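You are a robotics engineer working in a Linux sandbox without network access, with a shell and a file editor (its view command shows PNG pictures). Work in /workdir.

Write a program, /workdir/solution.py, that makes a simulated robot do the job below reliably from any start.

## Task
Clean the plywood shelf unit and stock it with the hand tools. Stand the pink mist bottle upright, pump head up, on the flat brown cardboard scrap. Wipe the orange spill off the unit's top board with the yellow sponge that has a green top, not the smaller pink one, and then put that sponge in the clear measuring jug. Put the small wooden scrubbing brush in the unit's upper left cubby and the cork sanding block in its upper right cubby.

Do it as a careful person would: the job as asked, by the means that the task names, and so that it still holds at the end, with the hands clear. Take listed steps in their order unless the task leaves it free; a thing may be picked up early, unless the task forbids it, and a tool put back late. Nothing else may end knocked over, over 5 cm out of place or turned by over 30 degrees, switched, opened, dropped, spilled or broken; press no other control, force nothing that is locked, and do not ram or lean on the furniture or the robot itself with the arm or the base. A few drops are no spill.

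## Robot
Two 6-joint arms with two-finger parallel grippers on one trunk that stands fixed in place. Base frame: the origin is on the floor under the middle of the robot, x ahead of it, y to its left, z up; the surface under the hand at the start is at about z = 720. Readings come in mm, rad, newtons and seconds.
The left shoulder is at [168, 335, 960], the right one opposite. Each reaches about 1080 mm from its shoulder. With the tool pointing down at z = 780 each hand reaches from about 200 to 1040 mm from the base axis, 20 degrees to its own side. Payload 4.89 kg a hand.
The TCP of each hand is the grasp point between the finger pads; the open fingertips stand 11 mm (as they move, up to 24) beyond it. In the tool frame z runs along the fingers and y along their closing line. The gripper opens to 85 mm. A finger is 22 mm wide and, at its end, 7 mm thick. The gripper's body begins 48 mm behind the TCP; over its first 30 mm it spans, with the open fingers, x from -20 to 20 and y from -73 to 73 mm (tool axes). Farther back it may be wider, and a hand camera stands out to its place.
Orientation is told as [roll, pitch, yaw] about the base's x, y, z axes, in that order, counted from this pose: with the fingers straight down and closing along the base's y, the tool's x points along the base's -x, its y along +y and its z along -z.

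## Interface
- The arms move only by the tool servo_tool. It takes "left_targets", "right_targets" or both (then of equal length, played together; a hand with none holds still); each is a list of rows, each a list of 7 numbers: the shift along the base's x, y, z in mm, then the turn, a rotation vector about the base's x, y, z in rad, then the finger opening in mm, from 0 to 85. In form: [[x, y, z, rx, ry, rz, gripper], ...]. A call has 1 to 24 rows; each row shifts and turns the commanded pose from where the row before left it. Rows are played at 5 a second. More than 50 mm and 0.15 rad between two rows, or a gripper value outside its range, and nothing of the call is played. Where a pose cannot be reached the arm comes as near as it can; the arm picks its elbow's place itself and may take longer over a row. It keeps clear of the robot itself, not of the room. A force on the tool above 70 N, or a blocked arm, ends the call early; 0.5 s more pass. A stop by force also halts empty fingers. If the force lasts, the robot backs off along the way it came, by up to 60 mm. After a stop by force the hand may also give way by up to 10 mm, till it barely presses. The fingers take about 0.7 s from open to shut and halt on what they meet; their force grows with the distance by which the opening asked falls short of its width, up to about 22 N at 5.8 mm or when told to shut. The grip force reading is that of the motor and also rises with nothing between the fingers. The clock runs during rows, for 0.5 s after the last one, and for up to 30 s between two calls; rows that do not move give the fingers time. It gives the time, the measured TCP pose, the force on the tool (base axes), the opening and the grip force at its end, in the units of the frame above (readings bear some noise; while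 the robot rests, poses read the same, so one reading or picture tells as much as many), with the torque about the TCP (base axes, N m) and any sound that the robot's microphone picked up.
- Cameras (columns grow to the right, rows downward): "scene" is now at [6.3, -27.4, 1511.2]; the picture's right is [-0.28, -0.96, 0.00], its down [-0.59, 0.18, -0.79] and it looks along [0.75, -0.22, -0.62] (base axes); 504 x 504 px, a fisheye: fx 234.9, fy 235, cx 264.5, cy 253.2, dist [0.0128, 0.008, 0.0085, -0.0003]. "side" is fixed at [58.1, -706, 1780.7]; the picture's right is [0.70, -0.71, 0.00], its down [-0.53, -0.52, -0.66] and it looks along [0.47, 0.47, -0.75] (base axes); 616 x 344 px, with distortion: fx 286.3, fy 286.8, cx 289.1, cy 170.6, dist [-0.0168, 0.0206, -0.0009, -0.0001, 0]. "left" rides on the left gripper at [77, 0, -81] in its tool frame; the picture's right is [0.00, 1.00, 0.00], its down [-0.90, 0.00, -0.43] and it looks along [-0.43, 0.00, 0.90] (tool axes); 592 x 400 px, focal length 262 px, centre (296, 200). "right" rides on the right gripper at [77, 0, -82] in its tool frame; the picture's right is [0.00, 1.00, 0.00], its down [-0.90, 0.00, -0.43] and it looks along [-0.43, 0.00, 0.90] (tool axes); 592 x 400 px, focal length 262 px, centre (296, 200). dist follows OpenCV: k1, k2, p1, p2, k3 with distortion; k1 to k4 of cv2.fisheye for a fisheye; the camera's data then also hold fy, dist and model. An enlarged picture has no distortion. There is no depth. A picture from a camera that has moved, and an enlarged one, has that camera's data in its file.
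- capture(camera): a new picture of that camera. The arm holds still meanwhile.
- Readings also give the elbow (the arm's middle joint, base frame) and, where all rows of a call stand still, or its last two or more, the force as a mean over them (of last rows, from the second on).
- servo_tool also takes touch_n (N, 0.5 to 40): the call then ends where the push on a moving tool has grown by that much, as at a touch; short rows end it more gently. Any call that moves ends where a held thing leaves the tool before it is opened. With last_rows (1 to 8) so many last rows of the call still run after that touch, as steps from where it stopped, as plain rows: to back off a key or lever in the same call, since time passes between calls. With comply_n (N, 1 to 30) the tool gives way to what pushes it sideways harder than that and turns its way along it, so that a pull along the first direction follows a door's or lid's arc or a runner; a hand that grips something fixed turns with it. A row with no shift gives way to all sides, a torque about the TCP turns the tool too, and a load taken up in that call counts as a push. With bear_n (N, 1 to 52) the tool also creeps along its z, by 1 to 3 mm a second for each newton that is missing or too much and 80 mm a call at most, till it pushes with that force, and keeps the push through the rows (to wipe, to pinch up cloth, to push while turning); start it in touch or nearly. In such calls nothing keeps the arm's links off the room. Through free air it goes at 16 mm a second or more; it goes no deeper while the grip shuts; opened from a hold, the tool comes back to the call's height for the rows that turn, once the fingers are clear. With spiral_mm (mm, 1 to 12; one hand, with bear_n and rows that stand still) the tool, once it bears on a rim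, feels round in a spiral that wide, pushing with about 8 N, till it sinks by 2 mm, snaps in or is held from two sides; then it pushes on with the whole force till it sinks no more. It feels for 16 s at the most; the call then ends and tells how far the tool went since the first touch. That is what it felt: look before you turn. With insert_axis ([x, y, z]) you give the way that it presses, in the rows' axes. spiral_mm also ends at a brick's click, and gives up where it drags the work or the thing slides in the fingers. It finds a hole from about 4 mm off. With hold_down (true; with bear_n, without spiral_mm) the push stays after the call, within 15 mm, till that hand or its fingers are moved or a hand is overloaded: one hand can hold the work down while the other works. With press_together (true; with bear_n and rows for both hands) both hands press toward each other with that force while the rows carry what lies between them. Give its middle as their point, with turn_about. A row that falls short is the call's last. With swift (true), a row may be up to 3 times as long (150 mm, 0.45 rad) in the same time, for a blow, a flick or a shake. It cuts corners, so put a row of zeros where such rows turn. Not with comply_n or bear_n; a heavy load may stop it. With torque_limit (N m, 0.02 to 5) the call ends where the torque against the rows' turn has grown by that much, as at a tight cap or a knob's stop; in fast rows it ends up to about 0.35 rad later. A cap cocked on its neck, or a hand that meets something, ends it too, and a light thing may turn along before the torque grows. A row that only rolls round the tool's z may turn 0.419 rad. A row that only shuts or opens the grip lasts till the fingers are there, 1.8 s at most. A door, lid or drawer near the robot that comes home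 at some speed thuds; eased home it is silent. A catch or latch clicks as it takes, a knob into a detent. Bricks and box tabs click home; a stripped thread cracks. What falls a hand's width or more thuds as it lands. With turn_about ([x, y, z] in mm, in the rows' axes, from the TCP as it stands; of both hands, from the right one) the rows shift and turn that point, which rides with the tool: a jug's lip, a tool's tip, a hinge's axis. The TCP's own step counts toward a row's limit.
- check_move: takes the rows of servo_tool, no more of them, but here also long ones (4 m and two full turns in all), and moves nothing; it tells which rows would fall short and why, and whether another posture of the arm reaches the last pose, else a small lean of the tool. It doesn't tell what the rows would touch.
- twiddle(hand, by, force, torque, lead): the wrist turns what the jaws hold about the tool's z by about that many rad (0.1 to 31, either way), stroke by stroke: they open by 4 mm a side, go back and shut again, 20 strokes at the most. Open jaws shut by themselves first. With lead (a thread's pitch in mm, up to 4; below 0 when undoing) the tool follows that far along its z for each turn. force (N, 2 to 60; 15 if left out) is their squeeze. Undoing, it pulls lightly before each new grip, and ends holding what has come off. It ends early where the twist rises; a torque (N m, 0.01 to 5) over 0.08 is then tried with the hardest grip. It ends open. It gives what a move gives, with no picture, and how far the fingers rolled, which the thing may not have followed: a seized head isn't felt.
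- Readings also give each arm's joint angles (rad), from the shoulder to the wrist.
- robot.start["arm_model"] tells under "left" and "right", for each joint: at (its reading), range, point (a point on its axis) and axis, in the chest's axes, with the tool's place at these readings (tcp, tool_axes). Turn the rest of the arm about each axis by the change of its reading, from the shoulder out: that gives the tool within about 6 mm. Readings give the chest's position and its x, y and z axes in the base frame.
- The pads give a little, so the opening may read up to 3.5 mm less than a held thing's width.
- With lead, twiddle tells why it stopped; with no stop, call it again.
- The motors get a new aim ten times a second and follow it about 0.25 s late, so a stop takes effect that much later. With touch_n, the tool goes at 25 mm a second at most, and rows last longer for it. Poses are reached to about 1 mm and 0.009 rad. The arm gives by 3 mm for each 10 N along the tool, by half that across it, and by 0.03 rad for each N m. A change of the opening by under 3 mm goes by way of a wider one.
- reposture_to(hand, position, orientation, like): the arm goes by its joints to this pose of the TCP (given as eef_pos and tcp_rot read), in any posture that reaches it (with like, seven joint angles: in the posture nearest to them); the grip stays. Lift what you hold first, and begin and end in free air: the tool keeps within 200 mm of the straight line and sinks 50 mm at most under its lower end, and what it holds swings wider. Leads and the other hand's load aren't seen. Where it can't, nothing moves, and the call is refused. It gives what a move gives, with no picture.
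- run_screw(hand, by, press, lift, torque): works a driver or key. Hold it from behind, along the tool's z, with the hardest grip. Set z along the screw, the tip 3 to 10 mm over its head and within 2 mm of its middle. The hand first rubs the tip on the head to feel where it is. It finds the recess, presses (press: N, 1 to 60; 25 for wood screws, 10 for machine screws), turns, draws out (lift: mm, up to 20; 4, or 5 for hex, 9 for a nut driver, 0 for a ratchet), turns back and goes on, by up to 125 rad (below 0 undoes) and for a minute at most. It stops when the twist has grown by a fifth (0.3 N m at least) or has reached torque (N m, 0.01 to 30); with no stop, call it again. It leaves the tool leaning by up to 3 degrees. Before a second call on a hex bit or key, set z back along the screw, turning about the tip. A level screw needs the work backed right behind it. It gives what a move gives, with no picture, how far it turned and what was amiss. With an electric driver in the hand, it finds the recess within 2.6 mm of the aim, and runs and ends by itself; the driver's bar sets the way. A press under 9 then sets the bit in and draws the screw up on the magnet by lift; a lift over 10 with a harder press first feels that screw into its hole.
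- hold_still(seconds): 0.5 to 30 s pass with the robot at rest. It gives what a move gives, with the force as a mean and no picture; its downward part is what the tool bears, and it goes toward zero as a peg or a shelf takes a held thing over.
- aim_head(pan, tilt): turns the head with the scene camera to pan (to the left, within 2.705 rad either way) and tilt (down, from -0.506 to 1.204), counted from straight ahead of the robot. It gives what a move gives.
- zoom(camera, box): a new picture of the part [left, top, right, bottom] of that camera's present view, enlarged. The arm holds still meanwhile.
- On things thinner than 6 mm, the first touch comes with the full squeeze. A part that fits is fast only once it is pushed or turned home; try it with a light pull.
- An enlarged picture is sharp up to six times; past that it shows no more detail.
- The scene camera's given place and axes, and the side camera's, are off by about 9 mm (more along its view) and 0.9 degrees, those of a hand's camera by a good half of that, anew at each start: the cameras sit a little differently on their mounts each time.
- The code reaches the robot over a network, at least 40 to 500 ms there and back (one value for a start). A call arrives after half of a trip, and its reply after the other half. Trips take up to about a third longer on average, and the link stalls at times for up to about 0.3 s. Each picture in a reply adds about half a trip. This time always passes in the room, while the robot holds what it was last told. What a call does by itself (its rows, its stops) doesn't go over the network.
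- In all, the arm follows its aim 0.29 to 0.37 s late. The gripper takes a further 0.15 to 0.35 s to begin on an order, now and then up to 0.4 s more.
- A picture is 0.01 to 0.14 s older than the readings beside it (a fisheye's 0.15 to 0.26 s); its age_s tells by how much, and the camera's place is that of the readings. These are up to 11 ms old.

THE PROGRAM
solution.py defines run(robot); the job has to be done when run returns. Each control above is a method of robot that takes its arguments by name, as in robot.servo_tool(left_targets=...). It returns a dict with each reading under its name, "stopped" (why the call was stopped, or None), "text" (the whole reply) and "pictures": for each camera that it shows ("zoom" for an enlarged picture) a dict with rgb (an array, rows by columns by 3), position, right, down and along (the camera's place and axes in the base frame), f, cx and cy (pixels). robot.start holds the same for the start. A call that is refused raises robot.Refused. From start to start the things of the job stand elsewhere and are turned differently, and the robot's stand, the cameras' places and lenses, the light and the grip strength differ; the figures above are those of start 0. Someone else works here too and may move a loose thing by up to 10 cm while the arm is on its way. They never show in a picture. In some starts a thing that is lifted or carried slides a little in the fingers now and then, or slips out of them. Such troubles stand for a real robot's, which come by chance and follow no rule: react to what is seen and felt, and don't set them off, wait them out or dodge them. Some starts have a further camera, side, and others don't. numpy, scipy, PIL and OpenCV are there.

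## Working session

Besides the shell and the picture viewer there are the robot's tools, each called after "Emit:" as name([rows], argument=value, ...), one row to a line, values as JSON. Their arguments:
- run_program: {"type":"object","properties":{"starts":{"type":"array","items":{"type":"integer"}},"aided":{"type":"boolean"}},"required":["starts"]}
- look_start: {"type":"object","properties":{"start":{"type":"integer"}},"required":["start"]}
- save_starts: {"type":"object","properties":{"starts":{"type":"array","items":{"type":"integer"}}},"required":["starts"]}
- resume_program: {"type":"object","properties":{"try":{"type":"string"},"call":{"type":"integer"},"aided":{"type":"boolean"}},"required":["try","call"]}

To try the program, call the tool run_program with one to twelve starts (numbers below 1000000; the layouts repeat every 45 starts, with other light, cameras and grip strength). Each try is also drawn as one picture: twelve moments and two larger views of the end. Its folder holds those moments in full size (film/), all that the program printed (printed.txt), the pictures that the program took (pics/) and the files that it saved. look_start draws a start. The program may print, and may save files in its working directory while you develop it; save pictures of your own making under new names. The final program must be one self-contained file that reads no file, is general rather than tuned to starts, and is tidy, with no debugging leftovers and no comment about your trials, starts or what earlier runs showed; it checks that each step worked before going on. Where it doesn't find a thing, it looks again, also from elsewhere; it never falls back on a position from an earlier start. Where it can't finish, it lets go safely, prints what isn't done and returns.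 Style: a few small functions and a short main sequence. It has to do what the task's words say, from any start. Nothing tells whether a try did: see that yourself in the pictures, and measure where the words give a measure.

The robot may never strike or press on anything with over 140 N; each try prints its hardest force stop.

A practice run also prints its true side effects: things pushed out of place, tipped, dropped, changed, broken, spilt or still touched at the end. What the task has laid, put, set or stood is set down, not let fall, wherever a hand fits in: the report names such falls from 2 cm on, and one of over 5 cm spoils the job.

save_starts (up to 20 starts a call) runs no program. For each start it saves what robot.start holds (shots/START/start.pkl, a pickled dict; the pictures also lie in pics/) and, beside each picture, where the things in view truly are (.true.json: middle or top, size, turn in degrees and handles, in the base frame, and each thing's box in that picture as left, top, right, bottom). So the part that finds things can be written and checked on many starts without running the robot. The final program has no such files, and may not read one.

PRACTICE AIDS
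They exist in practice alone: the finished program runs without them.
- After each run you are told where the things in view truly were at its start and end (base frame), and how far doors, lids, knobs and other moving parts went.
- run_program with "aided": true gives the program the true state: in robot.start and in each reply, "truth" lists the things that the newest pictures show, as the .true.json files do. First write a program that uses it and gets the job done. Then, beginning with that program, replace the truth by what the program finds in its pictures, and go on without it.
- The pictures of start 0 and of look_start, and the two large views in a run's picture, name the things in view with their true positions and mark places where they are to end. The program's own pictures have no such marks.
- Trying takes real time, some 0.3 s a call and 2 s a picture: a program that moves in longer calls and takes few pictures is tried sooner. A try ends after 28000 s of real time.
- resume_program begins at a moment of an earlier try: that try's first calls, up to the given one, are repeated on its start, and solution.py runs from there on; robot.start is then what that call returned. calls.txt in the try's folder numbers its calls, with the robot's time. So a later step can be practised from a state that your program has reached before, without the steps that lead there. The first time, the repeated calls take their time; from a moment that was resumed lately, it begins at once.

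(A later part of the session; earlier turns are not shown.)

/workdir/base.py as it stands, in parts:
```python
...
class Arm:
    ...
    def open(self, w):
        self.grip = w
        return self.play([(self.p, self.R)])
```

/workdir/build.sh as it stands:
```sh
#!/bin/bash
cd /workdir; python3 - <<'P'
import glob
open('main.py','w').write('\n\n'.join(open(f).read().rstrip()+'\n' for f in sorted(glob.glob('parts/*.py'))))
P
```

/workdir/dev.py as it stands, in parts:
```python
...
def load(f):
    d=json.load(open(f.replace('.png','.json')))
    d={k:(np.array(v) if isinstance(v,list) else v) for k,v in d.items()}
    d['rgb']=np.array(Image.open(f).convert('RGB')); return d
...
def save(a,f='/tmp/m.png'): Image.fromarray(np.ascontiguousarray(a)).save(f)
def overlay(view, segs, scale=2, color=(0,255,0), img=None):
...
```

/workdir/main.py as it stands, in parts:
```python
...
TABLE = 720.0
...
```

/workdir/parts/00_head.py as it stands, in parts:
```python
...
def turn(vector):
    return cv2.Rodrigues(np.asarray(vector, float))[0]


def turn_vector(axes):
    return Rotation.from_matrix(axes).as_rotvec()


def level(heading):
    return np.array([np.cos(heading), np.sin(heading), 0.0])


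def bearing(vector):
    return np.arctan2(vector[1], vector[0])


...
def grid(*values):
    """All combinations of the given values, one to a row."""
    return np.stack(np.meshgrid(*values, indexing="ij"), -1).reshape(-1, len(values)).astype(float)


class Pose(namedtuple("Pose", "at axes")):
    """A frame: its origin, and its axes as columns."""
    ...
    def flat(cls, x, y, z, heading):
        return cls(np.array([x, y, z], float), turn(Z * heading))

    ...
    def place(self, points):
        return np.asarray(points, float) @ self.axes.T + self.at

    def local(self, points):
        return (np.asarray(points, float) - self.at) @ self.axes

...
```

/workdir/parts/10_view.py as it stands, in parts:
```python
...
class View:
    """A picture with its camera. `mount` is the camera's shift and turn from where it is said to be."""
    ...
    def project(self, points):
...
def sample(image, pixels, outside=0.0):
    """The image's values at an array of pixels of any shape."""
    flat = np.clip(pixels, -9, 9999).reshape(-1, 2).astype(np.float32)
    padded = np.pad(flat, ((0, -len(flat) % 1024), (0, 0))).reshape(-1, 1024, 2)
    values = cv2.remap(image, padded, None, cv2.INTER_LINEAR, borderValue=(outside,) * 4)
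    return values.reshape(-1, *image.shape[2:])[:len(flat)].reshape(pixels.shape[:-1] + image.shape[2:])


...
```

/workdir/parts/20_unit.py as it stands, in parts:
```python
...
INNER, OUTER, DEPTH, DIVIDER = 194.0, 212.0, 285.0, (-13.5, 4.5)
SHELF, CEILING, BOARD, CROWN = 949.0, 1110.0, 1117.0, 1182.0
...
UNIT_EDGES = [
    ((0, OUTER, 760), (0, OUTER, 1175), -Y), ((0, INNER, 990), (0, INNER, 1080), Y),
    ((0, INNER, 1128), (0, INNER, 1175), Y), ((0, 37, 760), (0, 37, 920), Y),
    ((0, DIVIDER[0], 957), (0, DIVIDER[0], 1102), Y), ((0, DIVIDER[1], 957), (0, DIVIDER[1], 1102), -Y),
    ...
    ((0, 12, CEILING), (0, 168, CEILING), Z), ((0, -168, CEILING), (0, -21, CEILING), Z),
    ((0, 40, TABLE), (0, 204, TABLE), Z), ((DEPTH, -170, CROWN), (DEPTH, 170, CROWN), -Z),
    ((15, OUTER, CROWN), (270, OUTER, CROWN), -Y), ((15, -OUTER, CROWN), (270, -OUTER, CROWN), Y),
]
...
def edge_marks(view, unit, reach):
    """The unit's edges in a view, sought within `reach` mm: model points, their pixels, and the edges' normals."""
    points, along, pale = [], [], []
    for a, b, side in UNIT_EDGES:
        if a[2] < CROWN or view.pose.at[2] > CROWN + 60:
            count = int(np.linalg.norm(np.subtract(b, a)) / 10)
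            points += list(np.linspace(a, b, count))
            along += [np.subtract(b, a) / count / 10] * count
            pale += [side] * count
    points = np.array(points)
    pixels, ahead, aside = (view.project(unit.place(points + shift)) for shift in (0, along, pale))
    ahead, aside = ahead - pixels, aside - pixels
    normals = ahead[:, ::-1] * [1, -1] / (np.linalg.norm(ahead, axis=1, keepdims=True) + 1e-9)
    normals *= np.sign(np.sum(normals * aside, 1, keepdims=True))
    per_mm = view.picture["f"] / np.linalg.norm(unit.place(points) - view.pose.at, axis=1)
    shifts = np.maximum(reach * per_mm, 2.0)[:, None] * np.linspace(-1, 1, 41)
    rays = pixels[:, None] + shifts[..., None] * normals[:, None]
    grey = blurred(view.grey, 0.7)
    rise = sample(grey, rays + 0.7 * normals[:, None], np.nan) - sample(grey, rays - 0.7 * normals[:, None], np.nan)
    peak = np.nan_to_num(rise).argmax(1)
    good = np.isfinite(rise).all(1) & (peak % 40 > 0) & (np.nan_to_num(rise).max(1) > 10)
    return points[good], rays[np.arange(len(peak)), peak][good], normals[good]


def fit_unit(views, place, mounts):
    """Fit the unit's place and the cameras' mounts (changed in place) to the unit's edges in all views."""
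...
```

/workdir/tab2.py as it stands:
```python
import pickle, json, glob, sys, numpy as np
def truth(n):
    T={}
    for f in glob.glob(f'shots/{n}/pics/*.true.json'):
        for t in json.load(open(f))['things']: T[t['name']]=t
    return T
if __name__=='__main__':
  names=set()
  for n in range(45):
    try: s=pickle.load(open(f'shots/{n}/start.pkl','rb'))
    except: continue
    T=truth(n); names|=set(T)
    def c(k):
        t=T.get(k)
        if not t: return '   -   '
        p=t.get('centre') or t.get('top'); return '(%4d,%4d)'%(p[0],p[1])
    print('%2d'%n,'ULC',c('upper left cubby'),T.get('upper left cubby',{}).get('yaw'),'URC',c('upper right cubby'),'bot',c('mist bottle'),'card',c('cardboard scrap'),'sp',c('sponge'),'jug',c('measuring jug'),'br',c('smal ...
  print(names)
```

View /tmp/m.png

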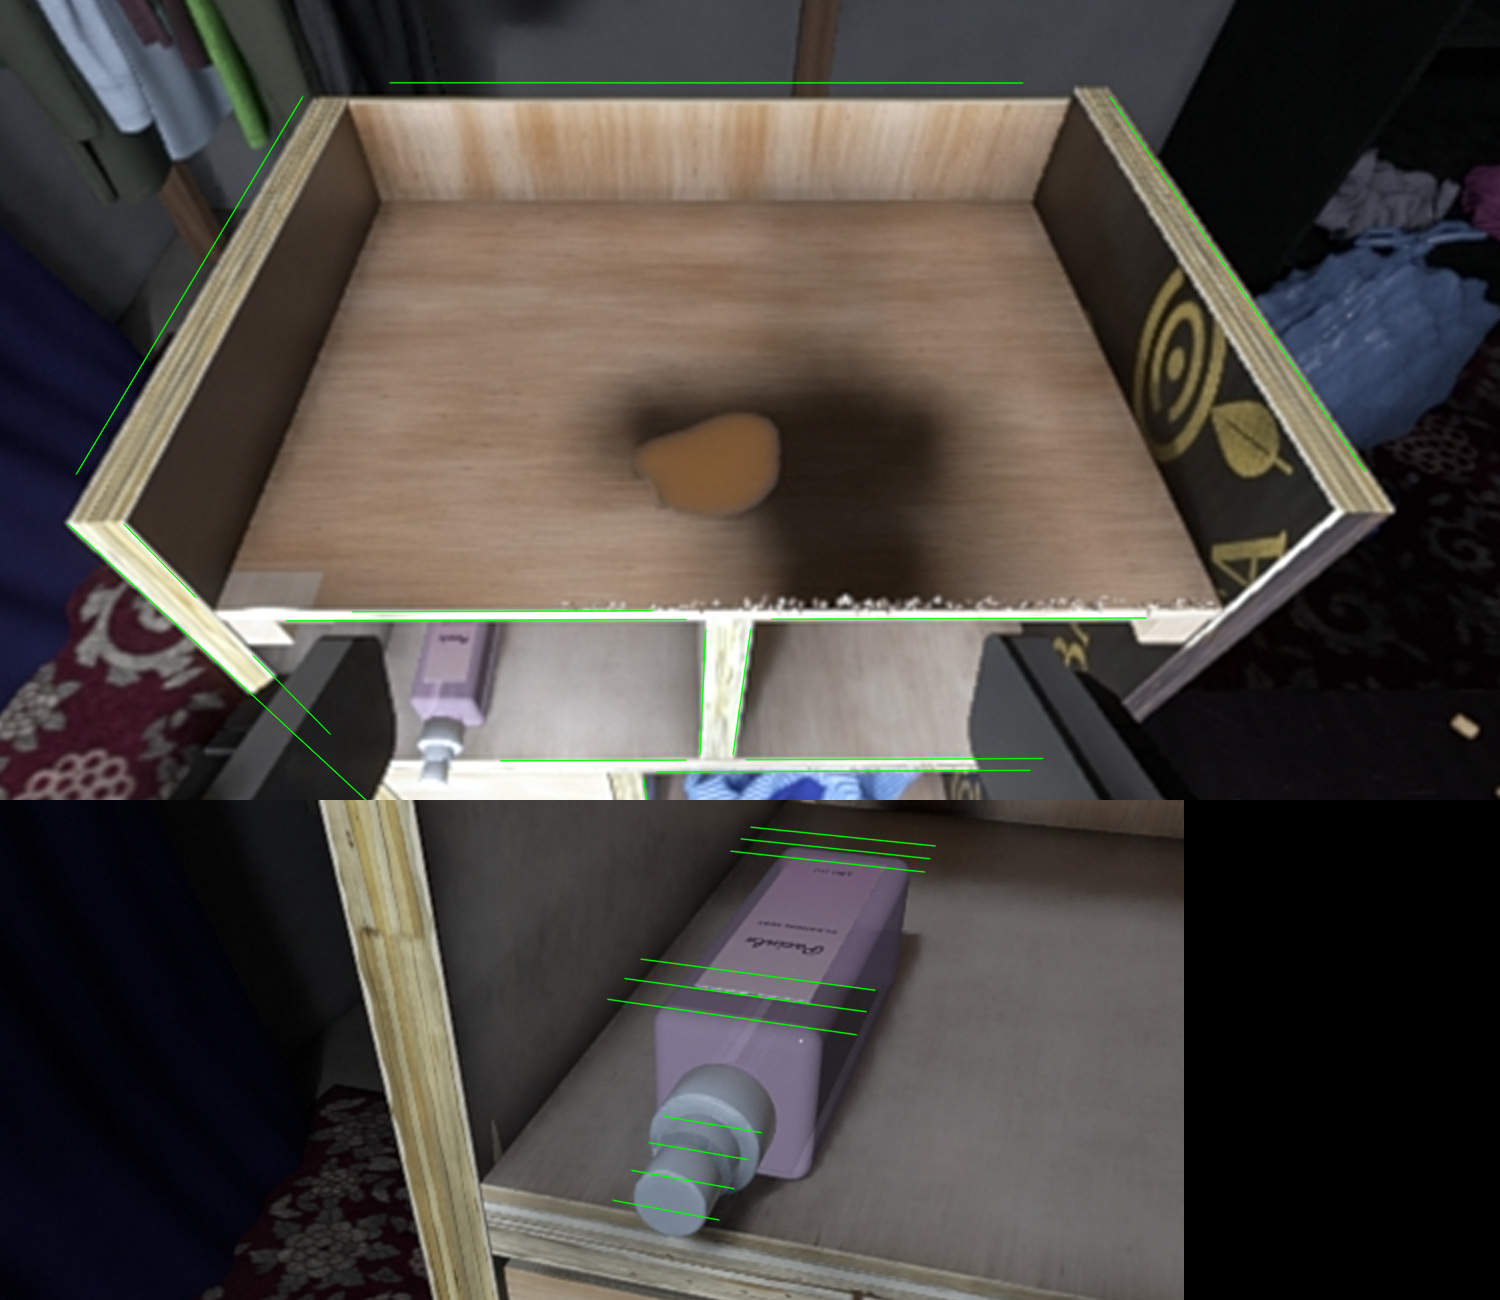

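```bash
cd /workdir; python3 - <<'E'
import re
s=open('parts/20_unit.py').read()
s=s.replace("""((0, 40, TABLE), (0, 204, TABLE), Z), ((DEPTH, -170, CROWN), (DEPTH, 170, CROWN), -Z),
    ((15, OUTER, CROWN), (270, OUTER, CROWN), -Y), ((15, -OUTER, CROWN), (270, -OUTER, CROWN), Y),""",
"""((0, 40, TABLE), (0, 204, TABLE), Z), ((281, -170, 1174), (281, 170, 1174), -Z),
    ((15, OUTER, 1175), (270, OUTER, 1175), -Y), ((15, -OUTER, CROWN), (270, -OUTER, CROWN), Y),""")
s=s.replace("if a[2] < CROWN or view","if a[0] == 0 or view").replace("(0, OUTER, 1175), -Y), ((0, INNER, 990)","(0, OUTER, 1168), -Y), ((0, INNER, 990)").replace("(0, INNER, 1175), Y)","(0, INNER, 1168), Y)")
s=s.replace("((0, 37, 760), (0, 37, 920), Y)","((0, 38, 760), (0, 38, 920), Y)")
open('parts/20_unit.py','w').write(s)
E
cat > parts/40_arm.py <<'E'
# ---------------------------------------------------------------- the arms

UPPER_ARM, FOREARM, WRIST_ASIDE, WRIST_AHEAD, TOOL = 425.0, 392.0, 134.0, 100.0, 242.0
FINGERS_DOWN = np.diag([-1.0, 1.0, -1.0])
CAMERA, GAZE = np.array([77.0, 0.0, -81.0]), np.array([-0.26, 0.0, 0.966])
TRUNK = [(Pose.flat(0, 0, 1200, 0), np.array([50, 50, 400])), (Pose.flat(0, 0, 760, 0), np.array([175, 560, 45]))]


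def tool_axes(heading, lean, camera_over=True):
    """Fingers that lean from straight down toward a heading and close on a level line."""
    return turn(Z * heading) @ turn(-Y * lean) @ turn(Z * np.pi * camera_over) @ FINGERS_DOWN


def fingertip(opening):
    """How far the fingertips stand beyond the TCP."""
    return np.sqrt(57.5 ** 2 - (opening / 2 - 5.7) ** 2) - 33


def hand_balls(opening):
    """Balls (x, y, z, radius) that fill the gripper and its camera, in the tool frame."""
    half, tip = opening / 2, fingertip(opening)
    knuckle = (half + 25.5, tip - 51)
    links = [((half + 4, tip - 4), (half + 4, tip - 32), 7, 4.5), ((half + 6, tip - 18), (half + 9, tip - 38), 6, 5.5),
             ((half + 10, tip - 38), knuckle, 7, 7), (knuckle, (62, -82), 7, 7.5),
             ((half + 7.5, tip - 44), (13, -77), 13, 7), ((30, -86), (54, -86), 5, 13)]
    balls = [(x, side * y, z, radius) for start, end, wide, radius in links
             for y, z in np.linspace(start, end, 5) for x in (-wide, wide) for side in (-1, 1)]
    balls += [(0, 0, z, 42) for z in (-108, -135, -165, -195)] + [(0, y, -84, 22) for y in (-18, 0, 18)]
    balls += [(-47, y, z, 19) for y in (-8, 8) for z in (-84, -112)] + [(83, 0, -94, 27), (55, 0, -110, 13)]
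    return np.array(balls, float)


def gaps(balls, boxes):
    """Each ball's distance from the nearest of the boxes (pose, half size); below zero inside one."""
    least = np.full(balls.shape[:-1], 1e4)
    for pose, half in boxes:
        beyond = np.abs(pose.local(balls[..., :3])) - half
        least = np.minimum(least, np.linalg.norm(np.maximum(beyond, 0), axis=-1) + np.minimum(beyond.max(-1), 0))
    return least - balls[..., 3]


def ball_gap(some, others):
    apart = np.linalg.norm(some[:, None, :3] - others[:, :3], axis=-1)
    return (apart - some[:, None, 3] - others[:, 3]).min()


def placed(pose, balls):
    return np.column_stack([pose.place(balls[:, :3]), balls[:, 3]])


class Arm:
    """One arm: its kinematics, its latest readings and its plain moves."""

    def __init__(self, robot, name):
        model = robot.start["arm_model"][name]
        self.robot, self.name, self.side = robot, name, 1 if name == "right" else -1
        self.base = np.add(model["point"][0], robot.start["chest position"])
        self.limits = np.delete(model["range"], 2, 0) + [0.03, -0.03]
        self.grip, self.load = 85.0, np.zeros((0, 4))
        self.note(robot.start)

    def note(self, reply):
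        axes = Rotation.from_euler("xyz", reply[self.name + "_tcp_rot"]).as_matrix() @ FINGERS_DOWN
        self.pose = Pose(np.array(reply[self.name + "_eef_pos"]), axes)
        self.joints = np.delete(reply[self.name + "_joint angles"], 2)
        self.opening, self.force = reply[self.name + "_opening"], np.array(reply[self.name + "_ft_force"])
        return reply

    def frames(self, joints):
        """The tool's pose and the balls that fill the arm's links."""
        pan, shoulder, elbow, nod, tip, roll = joints
        ahead = level(self.side * pan)
        left = np.array([-ahead[1], ahead[0], 0.0])

        def tilted(angle):
            return np.cos(angle) * Z + np.sin(angle) * ahead

        inward, link = self.side * left, tilted(shoulder + elbow - nod + np.pi / 2)
        bend = self.base + UPPER_ARM * tilted(shoulder)
        end = bend + FOREARM * tilted(shoulder + elbow)
        wrist = end + WRIST_ASIDE * inward + WRIST_AHEAD * link
        z = inward * np.cos(tip) - tilted(shoulder + elbow - nod) * np.sin(tip)
        x = -link * np.cos(roll) - np.cross(z, link) * np.sin(self.side * roll)
        parts = [(self.base + 138 * inward, bend + 138 * inward, 5, 62), (bend, end, 7, 48),
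                 (end, end + 134 * inward, 3, 50), (wrist - 140 * link, wrist, 3, 47), (wrist, wrist - 25 * z, 2, 47)]
        balls = np.vstack([np.column_stack([np.linspace(a, b, count), [radius] * count]) for a, b, count, radius in parts])
        return Pose(wrist + TOOL * z, np.column_stack([x, np.cross(z, x), z])), balls

    def solve(self, pose):
        """The joint angles for a tool pose, elbow up, or None."""
        x, _, z = pose.axes.T
        wrist = pose.at - TOOL * z - self.base
        far = np.hypot(*wrist[:2])
        if far < WRIST_ASIDE + 60:
            return None
        heading = bearing(wrist) - self.side * np.arcsin(WRIST_ASIDE / far)
        ahead, slope = level(heading), np.arctan2(-z @ level(heading), -z[2])
        link = np.cos(slope) * ahead - np.sin(slope) * Z
        out, up = (wrist - WRIST_AHEAD * link) @ ahead, wrist[2] - WRIST_AHEAD * link[2]
        cosine = (out ** 2 + up ** 2 - UPPER_ARM ** 2 - FOREARM ** 2) / (2 * UPPER_ARM * FOREARM)
        if abs(cosine) > 0.975:
            return None
        elbow = np.arccos(cosine)
        shoulder = np.arctan2(out, up) - np.arctan2(FOREARM * np.sin(elbow), UPPER_ARM + FOREARM * cosine)
        joints = np.array([self.side * heading, shoulder, elbow, shoulder + elbow - slope,
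                           np.arccos(self.side * z @ level(heading + np.pi / 2)),
                           self.side * np.arctan2(-x @ np.cross(z, link), -x @ link)])
        inside = np.all((joints > self.limits[:, 0]) & (joints < self.limits[:, 1])) and np.sin(joints[4]) > 0.3
        return joints if inside else None

    def play(self, poses, **options):
        """Lead the tool through the poses, a row each; tells why it stopped early, if it did."""
        for first in range(0, len(poses), 24):
            chunk = poses[first:first + 24]
            rows = [[*map(float, [*(b.at - a.at), *turn_vector(b.axes @ a.axes.T)]), float(self.grip)]
                    for a, b in zip([self.pose] + chunk, chunk)]
            stopped = self.note(self.robot.servo_tool(**{self.name + "_targets": rows}, **options))["stopped"]
            if stopped:
                return stopped
        return None

    def line(self, *goals, step=30, rest=1, **options):
        """Go straight from goal to goal."""
        poses = [self.pose]
        for goal in goals:
            poses += between(poses[-1], goal, step)
        return self.play(poses[1:] + poses[-1:] * rest, **options)

    def swing(self, route, step=40):
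        """Follow a route of joint angles, easing in and out."""
        fine = np.vstack([np.linspace(a, b, 40) for a, b in zip([self.joints] + route, route)])
        poses = [self.frames(joints)[0] for joints in fine]
        run = np.cumsum([0] + [rows_needed(a, b, step) for a, b in zip(poses, poses[1:])])
        steps = np.r_[0.3, 0.65, np.ones(int(run[-1])), 0.65, 0.3]
        marks = np.interp(np.cumsum(steps) / steps.sum() * run[-1], run, np.arange(len(fine)))
        poses = [self.frames([np.interp(m, np.arange(len(fine)), c) for c in fine.T])[0] for m in marks]
        return self.play(poses + poses[-1:])

    def set_grip(self, opening):
        self.grip = opening
        self.play([self.pose] * 5)


def rows_needed(a, b, step):
    return max(np.linalg.norm(b.at - a.at) / step, np.linalg.norm(turn_vector(b.axes @ a.axes.T)) / (step * 0.003))


def between(a, b, step):
    """Poses on the straight way from a to b, without a."""
    count, rotation = int(rows_needed(a, b, step)) + 1, turn_vector(b.axes @ a.axes.T)
    return [Pose(a.at + (b.at - a.at) * t, turn(rotation * t) @ a.axes) for t in np.arange(1, count + 1) / count]
E
./build.sh; python3 - <<'E'
from t_unit import *
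class Rb: pass
r=Rb(); r.start=pickle.load(open('shots/0/start.pkl','rb'))
L=Arm(r,'left'); R=Arm(r,'right')
for a in (L,R):
    for i in range(3):
        q=np.random.uniform([-1,-.3,.8,1,.8,-3],[1,.5,2,2.5,2.3,3]); P,b=a.frames(q); print(np.abs(a.solve(P)-q).max(),end=' ')
    print(a.frames(a.joints)[0].at-a.pose.at, turn_vector(a.frames(a.joints)[0].axes@a.pose.axes.T))
d='runs/006_start0/pics/'
m=np.zeros(6); vs=[View(load(d+f+'_zoom.png'),m) for f in ('042','052')]
print(fit_unit(vs,np.array([850.,-12,0]),[m]),m)
out=[]
def circles(v,B,img,s):
    for b in B:
        c=v.project(b[:3]); rad=b[3]*v.picture['f']/v.pose.local(b[:3])[2]
        cv2.circle(img,tuple(np.round((c+.5)*s).astype(int).tolist()),int(rad*s),(0,255,0),1,cv2.LINE_AA)
for v,yaw in zip(vs,(0,np.pi/2)):
    P=Pose(np.array([500.,0,1150]),tool_axes(yaw,0,False))
    img=cv2.resize((255*(v.rgb/255)**.6).astype(np.uint8),None,fx=1.5,fy=1.5,interpolation=cv2.INTER_CUBIC)
    circles(v,placed(P,hand_balls(85)),img,1.5); circles(v,L.frames(L.solve(P))[1][8:],img,1.5); out.append(img)
v=View(r.start['pictures']['scene'],np.zeros(6)); img=cv2.resize((255*(v.rgb/255)**.6).astype(np.uint8),None,fx=1.5,fy=1.5)
overlay(v,[[(x,-560,797),(x,560,797)] for x in (175,200,-175)],1.5,img=img); out.append(img)
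save(np.hstack(out))
E
```

```text
4.440892098500626e-16 4.440892098500626e-16 8.881784197001252e-16 [-0.27899442  0.062305    0.12749768] [1.25966113e-04 1.60047846e-04 3.17156377e-17]
4.440892098500626e-16 1.1102230246251565e-16 4.440892098500626e-16 [ 0.08344344 -0.17261935  0.4283734 ] [ 0.00042205 -0.00196554 -0.0020002 ]
(array([ 8.48874008e+02, -5.68178718e+00,  4.90801337e-03]), 156) [ 1.00725299e-04 -6.12596175e+00 -3.21094553e+00  8.06261873e-03
  4.81267878e-05 -2.92807485e-05]
```

View /tmp/m.png

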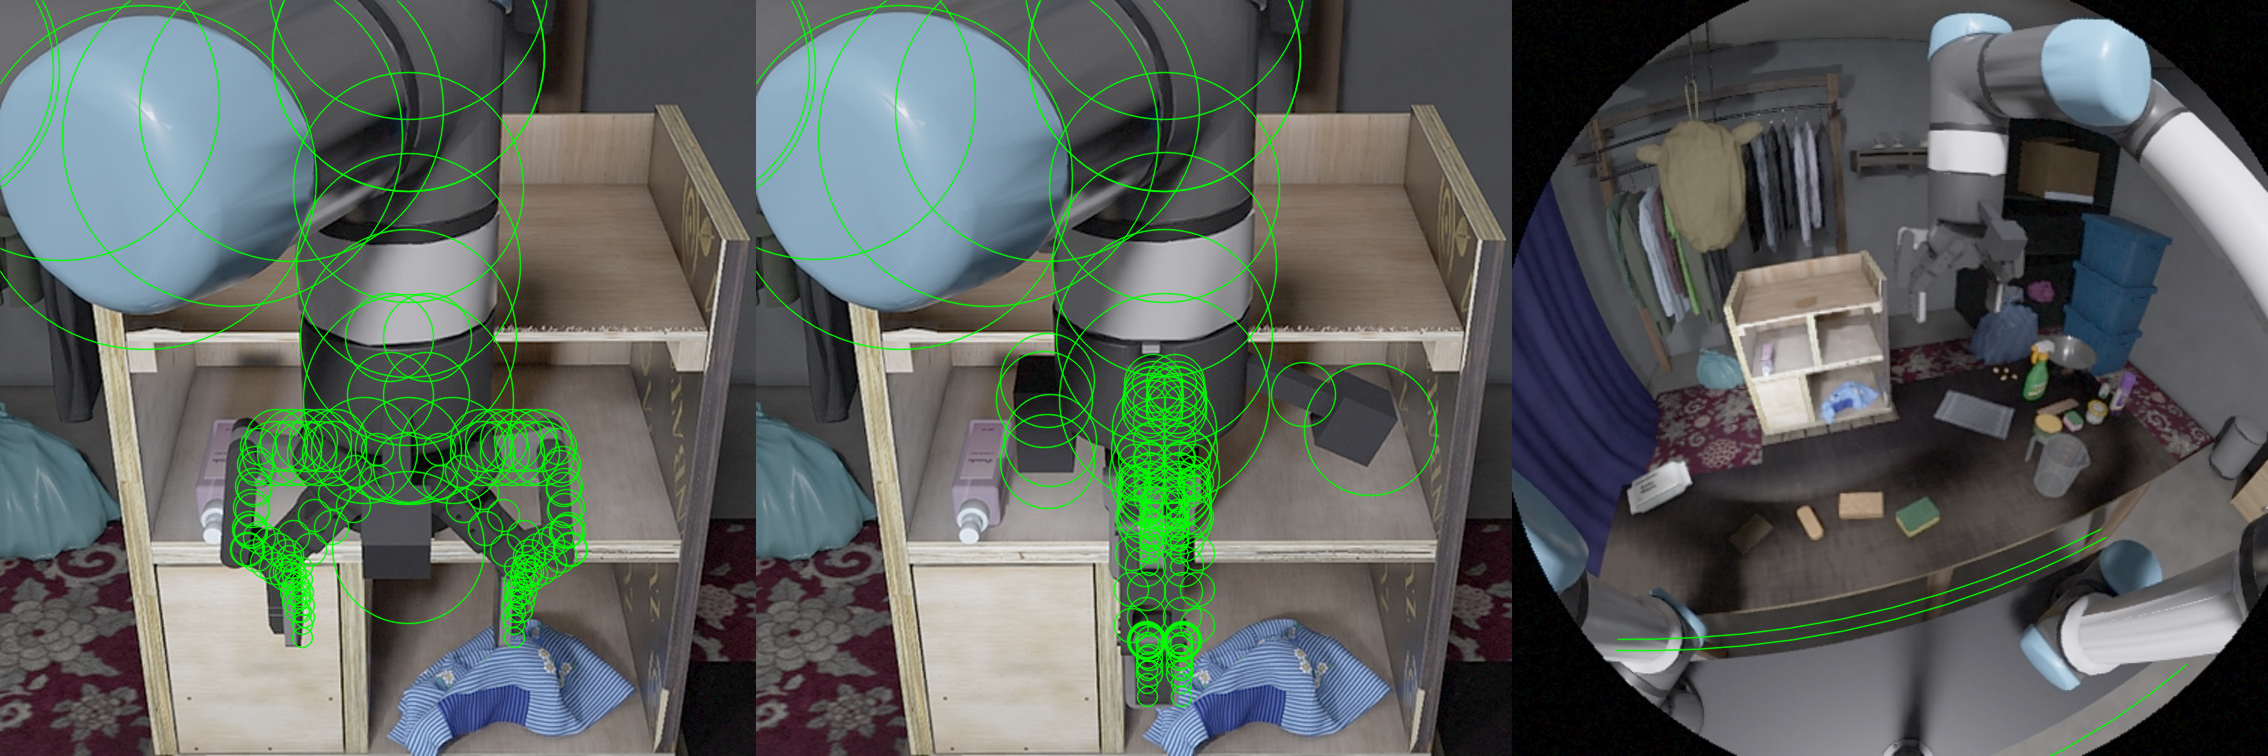

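```bash
cd /workdir; cat > solution.py <<'E'
import sys; sys.path.insert(0,'/workdir')
from main import *
def run(robot):
    L, R = Arm(robot,'left'), Arm(robot,'right')
    R.swing([np.array([-1.0,0,.9,.9,1.57,0])])
    robot.aim_head(pan=0, tilt=0.58)
    cam=np.array([6,0,1511.]); c=np.array([480,0,1200.]); y=(c-cam)/np.linalg.norm(c-cam)
    for s in (1,-1):
        yy=y*s; z=np.cross(y,-Y)*1; z*=-np.sign(z[2]); x=np.cross(yy,z); A=np.column_stack([x,yy,z])
        P=Pose(c+90*z,A); q=L.solve(P); print(q,P)
        L.swing([q]); L.set_grip(85 if s>0 else 36)
        print(L.pose)
        robot.zoom(camera='scene', box=[214,203,314,303])
E
```

```text
(no output)
```

Emit:
run_program(starts=[0], aided=true)

```text
start 0: the program ran to its end; ended at 23 s after 9 calls; force stops 0; side effects: sponge was laid on the spill, not wiped over it; picture: runs/007_start0/film.png
truly, at the start (base frame, mm): mist bottle middle [919.0, 131.0, 966.0], turned -91.0 degrees; cardboard scrap middle [494.0, 247.0, 722.0], turned -51.0 degrees; sponge middle [436.0, -184.0, 736.0]; measuring jug middle [431.0, -570.0, 792.0], turned 27.0 degrees; small scrubbing brush middle [483.0, 81.0, 737.0], turned -161.0 degrees; upper left cubby top [990.0, 87.0, 949.0], turned -90.0 degrees; sanding block middle [509.0, -55.0, 735.0], turned -103.0 degrees; upper right cubby top [990.0, -116.0, 949.0], turned -90.0 degrees
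truly, at the end (base frame, mm): mist bottle middle [919.0, 131.0, 966.0], turned -91.0 degrees; cardboard scrap middle [494.0, 247.0, 722.0], turned -51.0 degrees; sponge middle [436.0, -184.0, 736.0]; measuring jug middle [431.0, -570.0, 792.0], turned 27.0 degrees; small scrubbing brush middle [483.0, 81.0, 737.0], turned -161.0 degrees; upper left cubby top [990.0, 87.0, 949.0], turned -90.0 degrees; sanding block middle [509.0, -55.0, 735.0], turned -103.0 degrees; upper right cubby top [990.0, -116.0, 949.0], turned -90.0 degrees
[ 0.48955664  0.39657753  1.10993401  0.98163782  1.30988511 -1.1517001 ] Pose(at=array([ 430.62785576,    0.        , 1124.75113707]), axes=array([[ 0.        ,  0.83609848, -0.54857938],
       [ 1.        ,  0.        ,  0.        ],
       [ 0.        , -0.54857938, -0.83609848]]))
Pose(at=array([4.3070e+02, 5.0000e-01, 1.1251e+03]), axes=array([[ 2.03672796e-04,  8.37010015e-01, -5.47187530e-01],
       [ 9.99997979e-01, -1.26485021e-03, -1.56257199e-03],
       [-1.99999867e-03, -5.47186106e-01, -8.37008582e-01]]))
[0.48955664 0.39657753 1.10993401 0.98163782 1.30988511 1.98989255] Pose(at=array([ 430.62785576,    0.        , 1124.75113707]), axes=array([[ 0.        , -0.83609848, -0.54857938],
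       [-1.        , -0.        ,  0.        ],
       [-0.        ,  0.54857938, -0.83609848]]))
Pose(at=array([4.3070e+02, 2.0000e-01, 1.1243e+03]), axes=array([[-1.79631146e-03, -8.36465238e-01, -5.48017042e-01],
       [-9.99990387e-01, -6.89526902e-04,  4.33026583e-03],
       [-3.99998933e-03,  5.48019553e-01, -8.36455958e-01]]))
```

```bash
cd /workdir; python3 - <<'E'
from t_unit import *
d=sorted(glob.glob('runs/*'))[-1]
m=np.zeros(6); vs=[View(load(f),m) for f in sorted(glob.glob(d+'/pics/*zoom.png'))]
cam=np.array([6,0,1511.]); c=np.array([480,0,1200.]); y=(c-cam)/np.linalg.norm(c-cam); out=[]
for s,v in zip((1,-1),vs):
    yy=y*s; z=np.cross(y,-Y)*1; z*=-np.sign(z[2]); x=np.cross(yy,z); P=Pose(c+90*z,np.column_stack([x,yy,z]))
    g=grid(np.arange(-190,40,.333),np.arange(-115,115,.333)); n=int(np.sqrt(len(g)))
    a=sample(v.rgb,v.project(P.place(np.column_stack([g[:,1],0*g[:,0],g[:,0]])))).reshape(n,n,3)
    a=(255*(a/255)**.55).astype(np.uint8).copy()
    for t in range(-180,40,20): cv2.line(a,(0,(t+190)*3),(n,(t+190)*3),(0,120,0)); cv2.putText(a,str(t),(2,(t+190)*3-2),0,.4,(0,255,0))
    for t in range(-100,115,20): cv2.line(a,((t+115)*3,0),((t+115)*3,n),(0,120,0)); cv2.putText(a,str(t),((t+115)*3+2,12),0,.4,(0,255,0))
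    out.append(a)
save(np.hstack(out))
E
```

```text
(no output)
```

View /tmp/m.png

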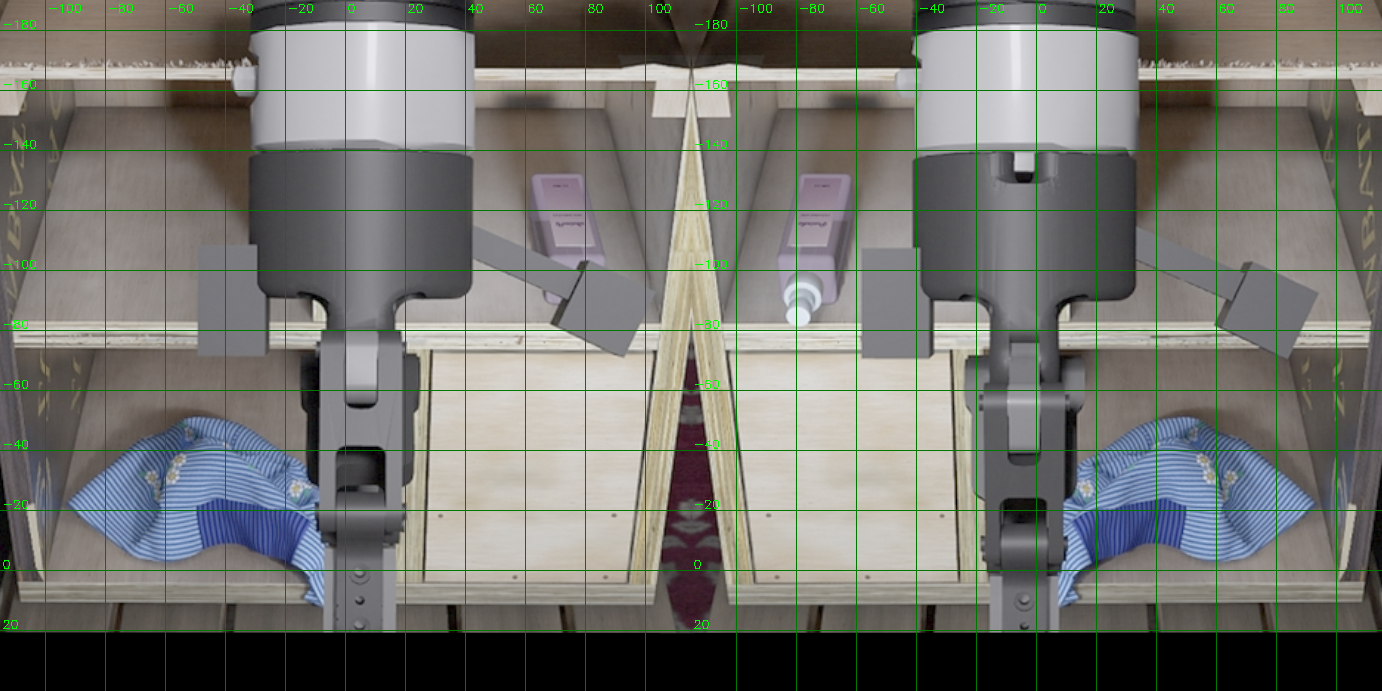

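```bash
cd /workdir; cat > solution.py <<'E'
import sys; sys.path.insert(0,'/workdir')
from main import *
def run(robot):
    L, R = Arm(robot,'left'), Arm(robot,'right')
    R.swing([np.array([-1.0,0,.9,.9,1.57,0])])
    robot.aim_head(pan=0, tilt=0.58)
    cam=np.array([6,0,1511.]); c=np.array([480,0,1200.]); x=(c-cam)/np.linalg.norm(c-cam)
    z=np.cross(x,-Y); z*=-np.sign(z[2]); A=np.column_stack([x,np.cross(z,x),z])
    P=Pose(c+50*z,A); q=L.solve(P)
    L.swing([q])
    for w in (85,52,34):
        L.set_grip(w)
        robot.zoom(camera='scene', box=[214,203,314,303])
E
```

```text
(no output)
```

Emit:
run_program(starts=[0], aided=true)

```text
start 0: the program ran to its end; ended at 20 s after 10 calls; force stops 0; side effects: sponge was laid on the spill, not wiped over it; picture: runs/008_start0/film.png
truly, at the start (base frame, mm): mist bottle middle [919.0, 131.0, 966.0], turned -91.0 degrees; cardboard scrap middle [494.0, 247.0, 722.0], turned -51.0 degrees; sponge middle [436.0, -184.0, 736.0]; measuring jug middle [431.0, -570.0, 792.0], turned 27.0 degrees; small scrubbing brush middle [483.0, 81.0, 737.0], turned -161.0 degrees; upper left cubby top [990.0, 87.0, 949.0], turned -90.0 degrees; sanding block middle [509.0, -55.0, 735.0], turned -103.0 degrees; upper right cubby top [990.0, -116.0, 949.0], turned -90.0 degrees
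truly, at the end (base frame, mm): mist bottle middle [919.0, 131.0, 966.0], turned -91.0 degrees; cardboard scrap middle [494.0, 247.0, 722.0], turned -51.0 degrees; sponge middle [436.0, -184.0, 736.0]; measuring jug middle [431.0, -570.0, 792.0], turned 27.0 degrees; small scrubbing brush middle [483.0, 81.0, 737.0], turned -161.0 degrees; upper left cubby top [990.0, 87.0, 949.0], turned -90.0 degrees; sanding block middle [509.0, -55.0, 735.0], turned -103.0 degrees; upper right cubby top [990.0, -116.0, 949.0], turned -90.0 degrees; mist button middle [837.0, 133.0, 966.0], slid to -0.0 (shut 0.0, open 5.0)
truly, parts that move: mist button slides from 0 (shut) to 5 (open) mm: -0 at the start, -0 to -0 on the way, -0 at the end
```

```bash
cd /workdir; python3 - <<'E'
from t_unit import *
d=sorted(glob.glob('runs/*'))[-1]
m=np.zeros(6); vs=[View(load(f),m) for f in sorted(glob.glob(d+'/pics/*zoom.png'))]
cam=np.array([6,0,1511.]); c=np.array([480,0,1200.]); x=(c-cam)/np.linalg.norm(c-cam); out=[]
z=np.cross(x,-Y); z*=-np.sign(z[2]); P=Pose(c+50*z,np.column_stack([x,np.cross(z,x),z]))
for w,v in zip((85,52,34),vs):
    g=grid(np.arange(-130,50,.333),np.arange(-90,90,.333)); n=int(np.sqrt(len(g)))
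    a=sample(v.rgb,v.project(P.place(np.column_stack([0*g[:,0],g[:,1]+4.5,g[:,0]+4])))).reshape(n,n,3)
    a=(255*(a/255)**.55).astype(np.uint8).copy()
    for t in range(-120,40,20): cv2.line(a,(0,(t+130)*3),(n,(t+130)*3),(0,120,0)); cv2.putText(a,str(t),(2,(t+130)*3-2),0,.4,(0,255,0))
    for t in range(-80,90,20): cv2.line(a,((t+90)*3,0),((t+90)*3,n),(0,120,0)); cv2.putText(a,str(t),((t+90)*3+2,12),0,.4,(0,255,0))
    for b in hand_balls(w):
        if b[1]>9 and b[3]<15: cv2.circle(a,(int((b[1]+90)*3),int((b[2]+130)*3)),int(b[3]*3),(255,0,0),1,cv2.LINE_AA)
    out.append(a)
save(np.hstack(out))
E
```

```text
(no output)
```

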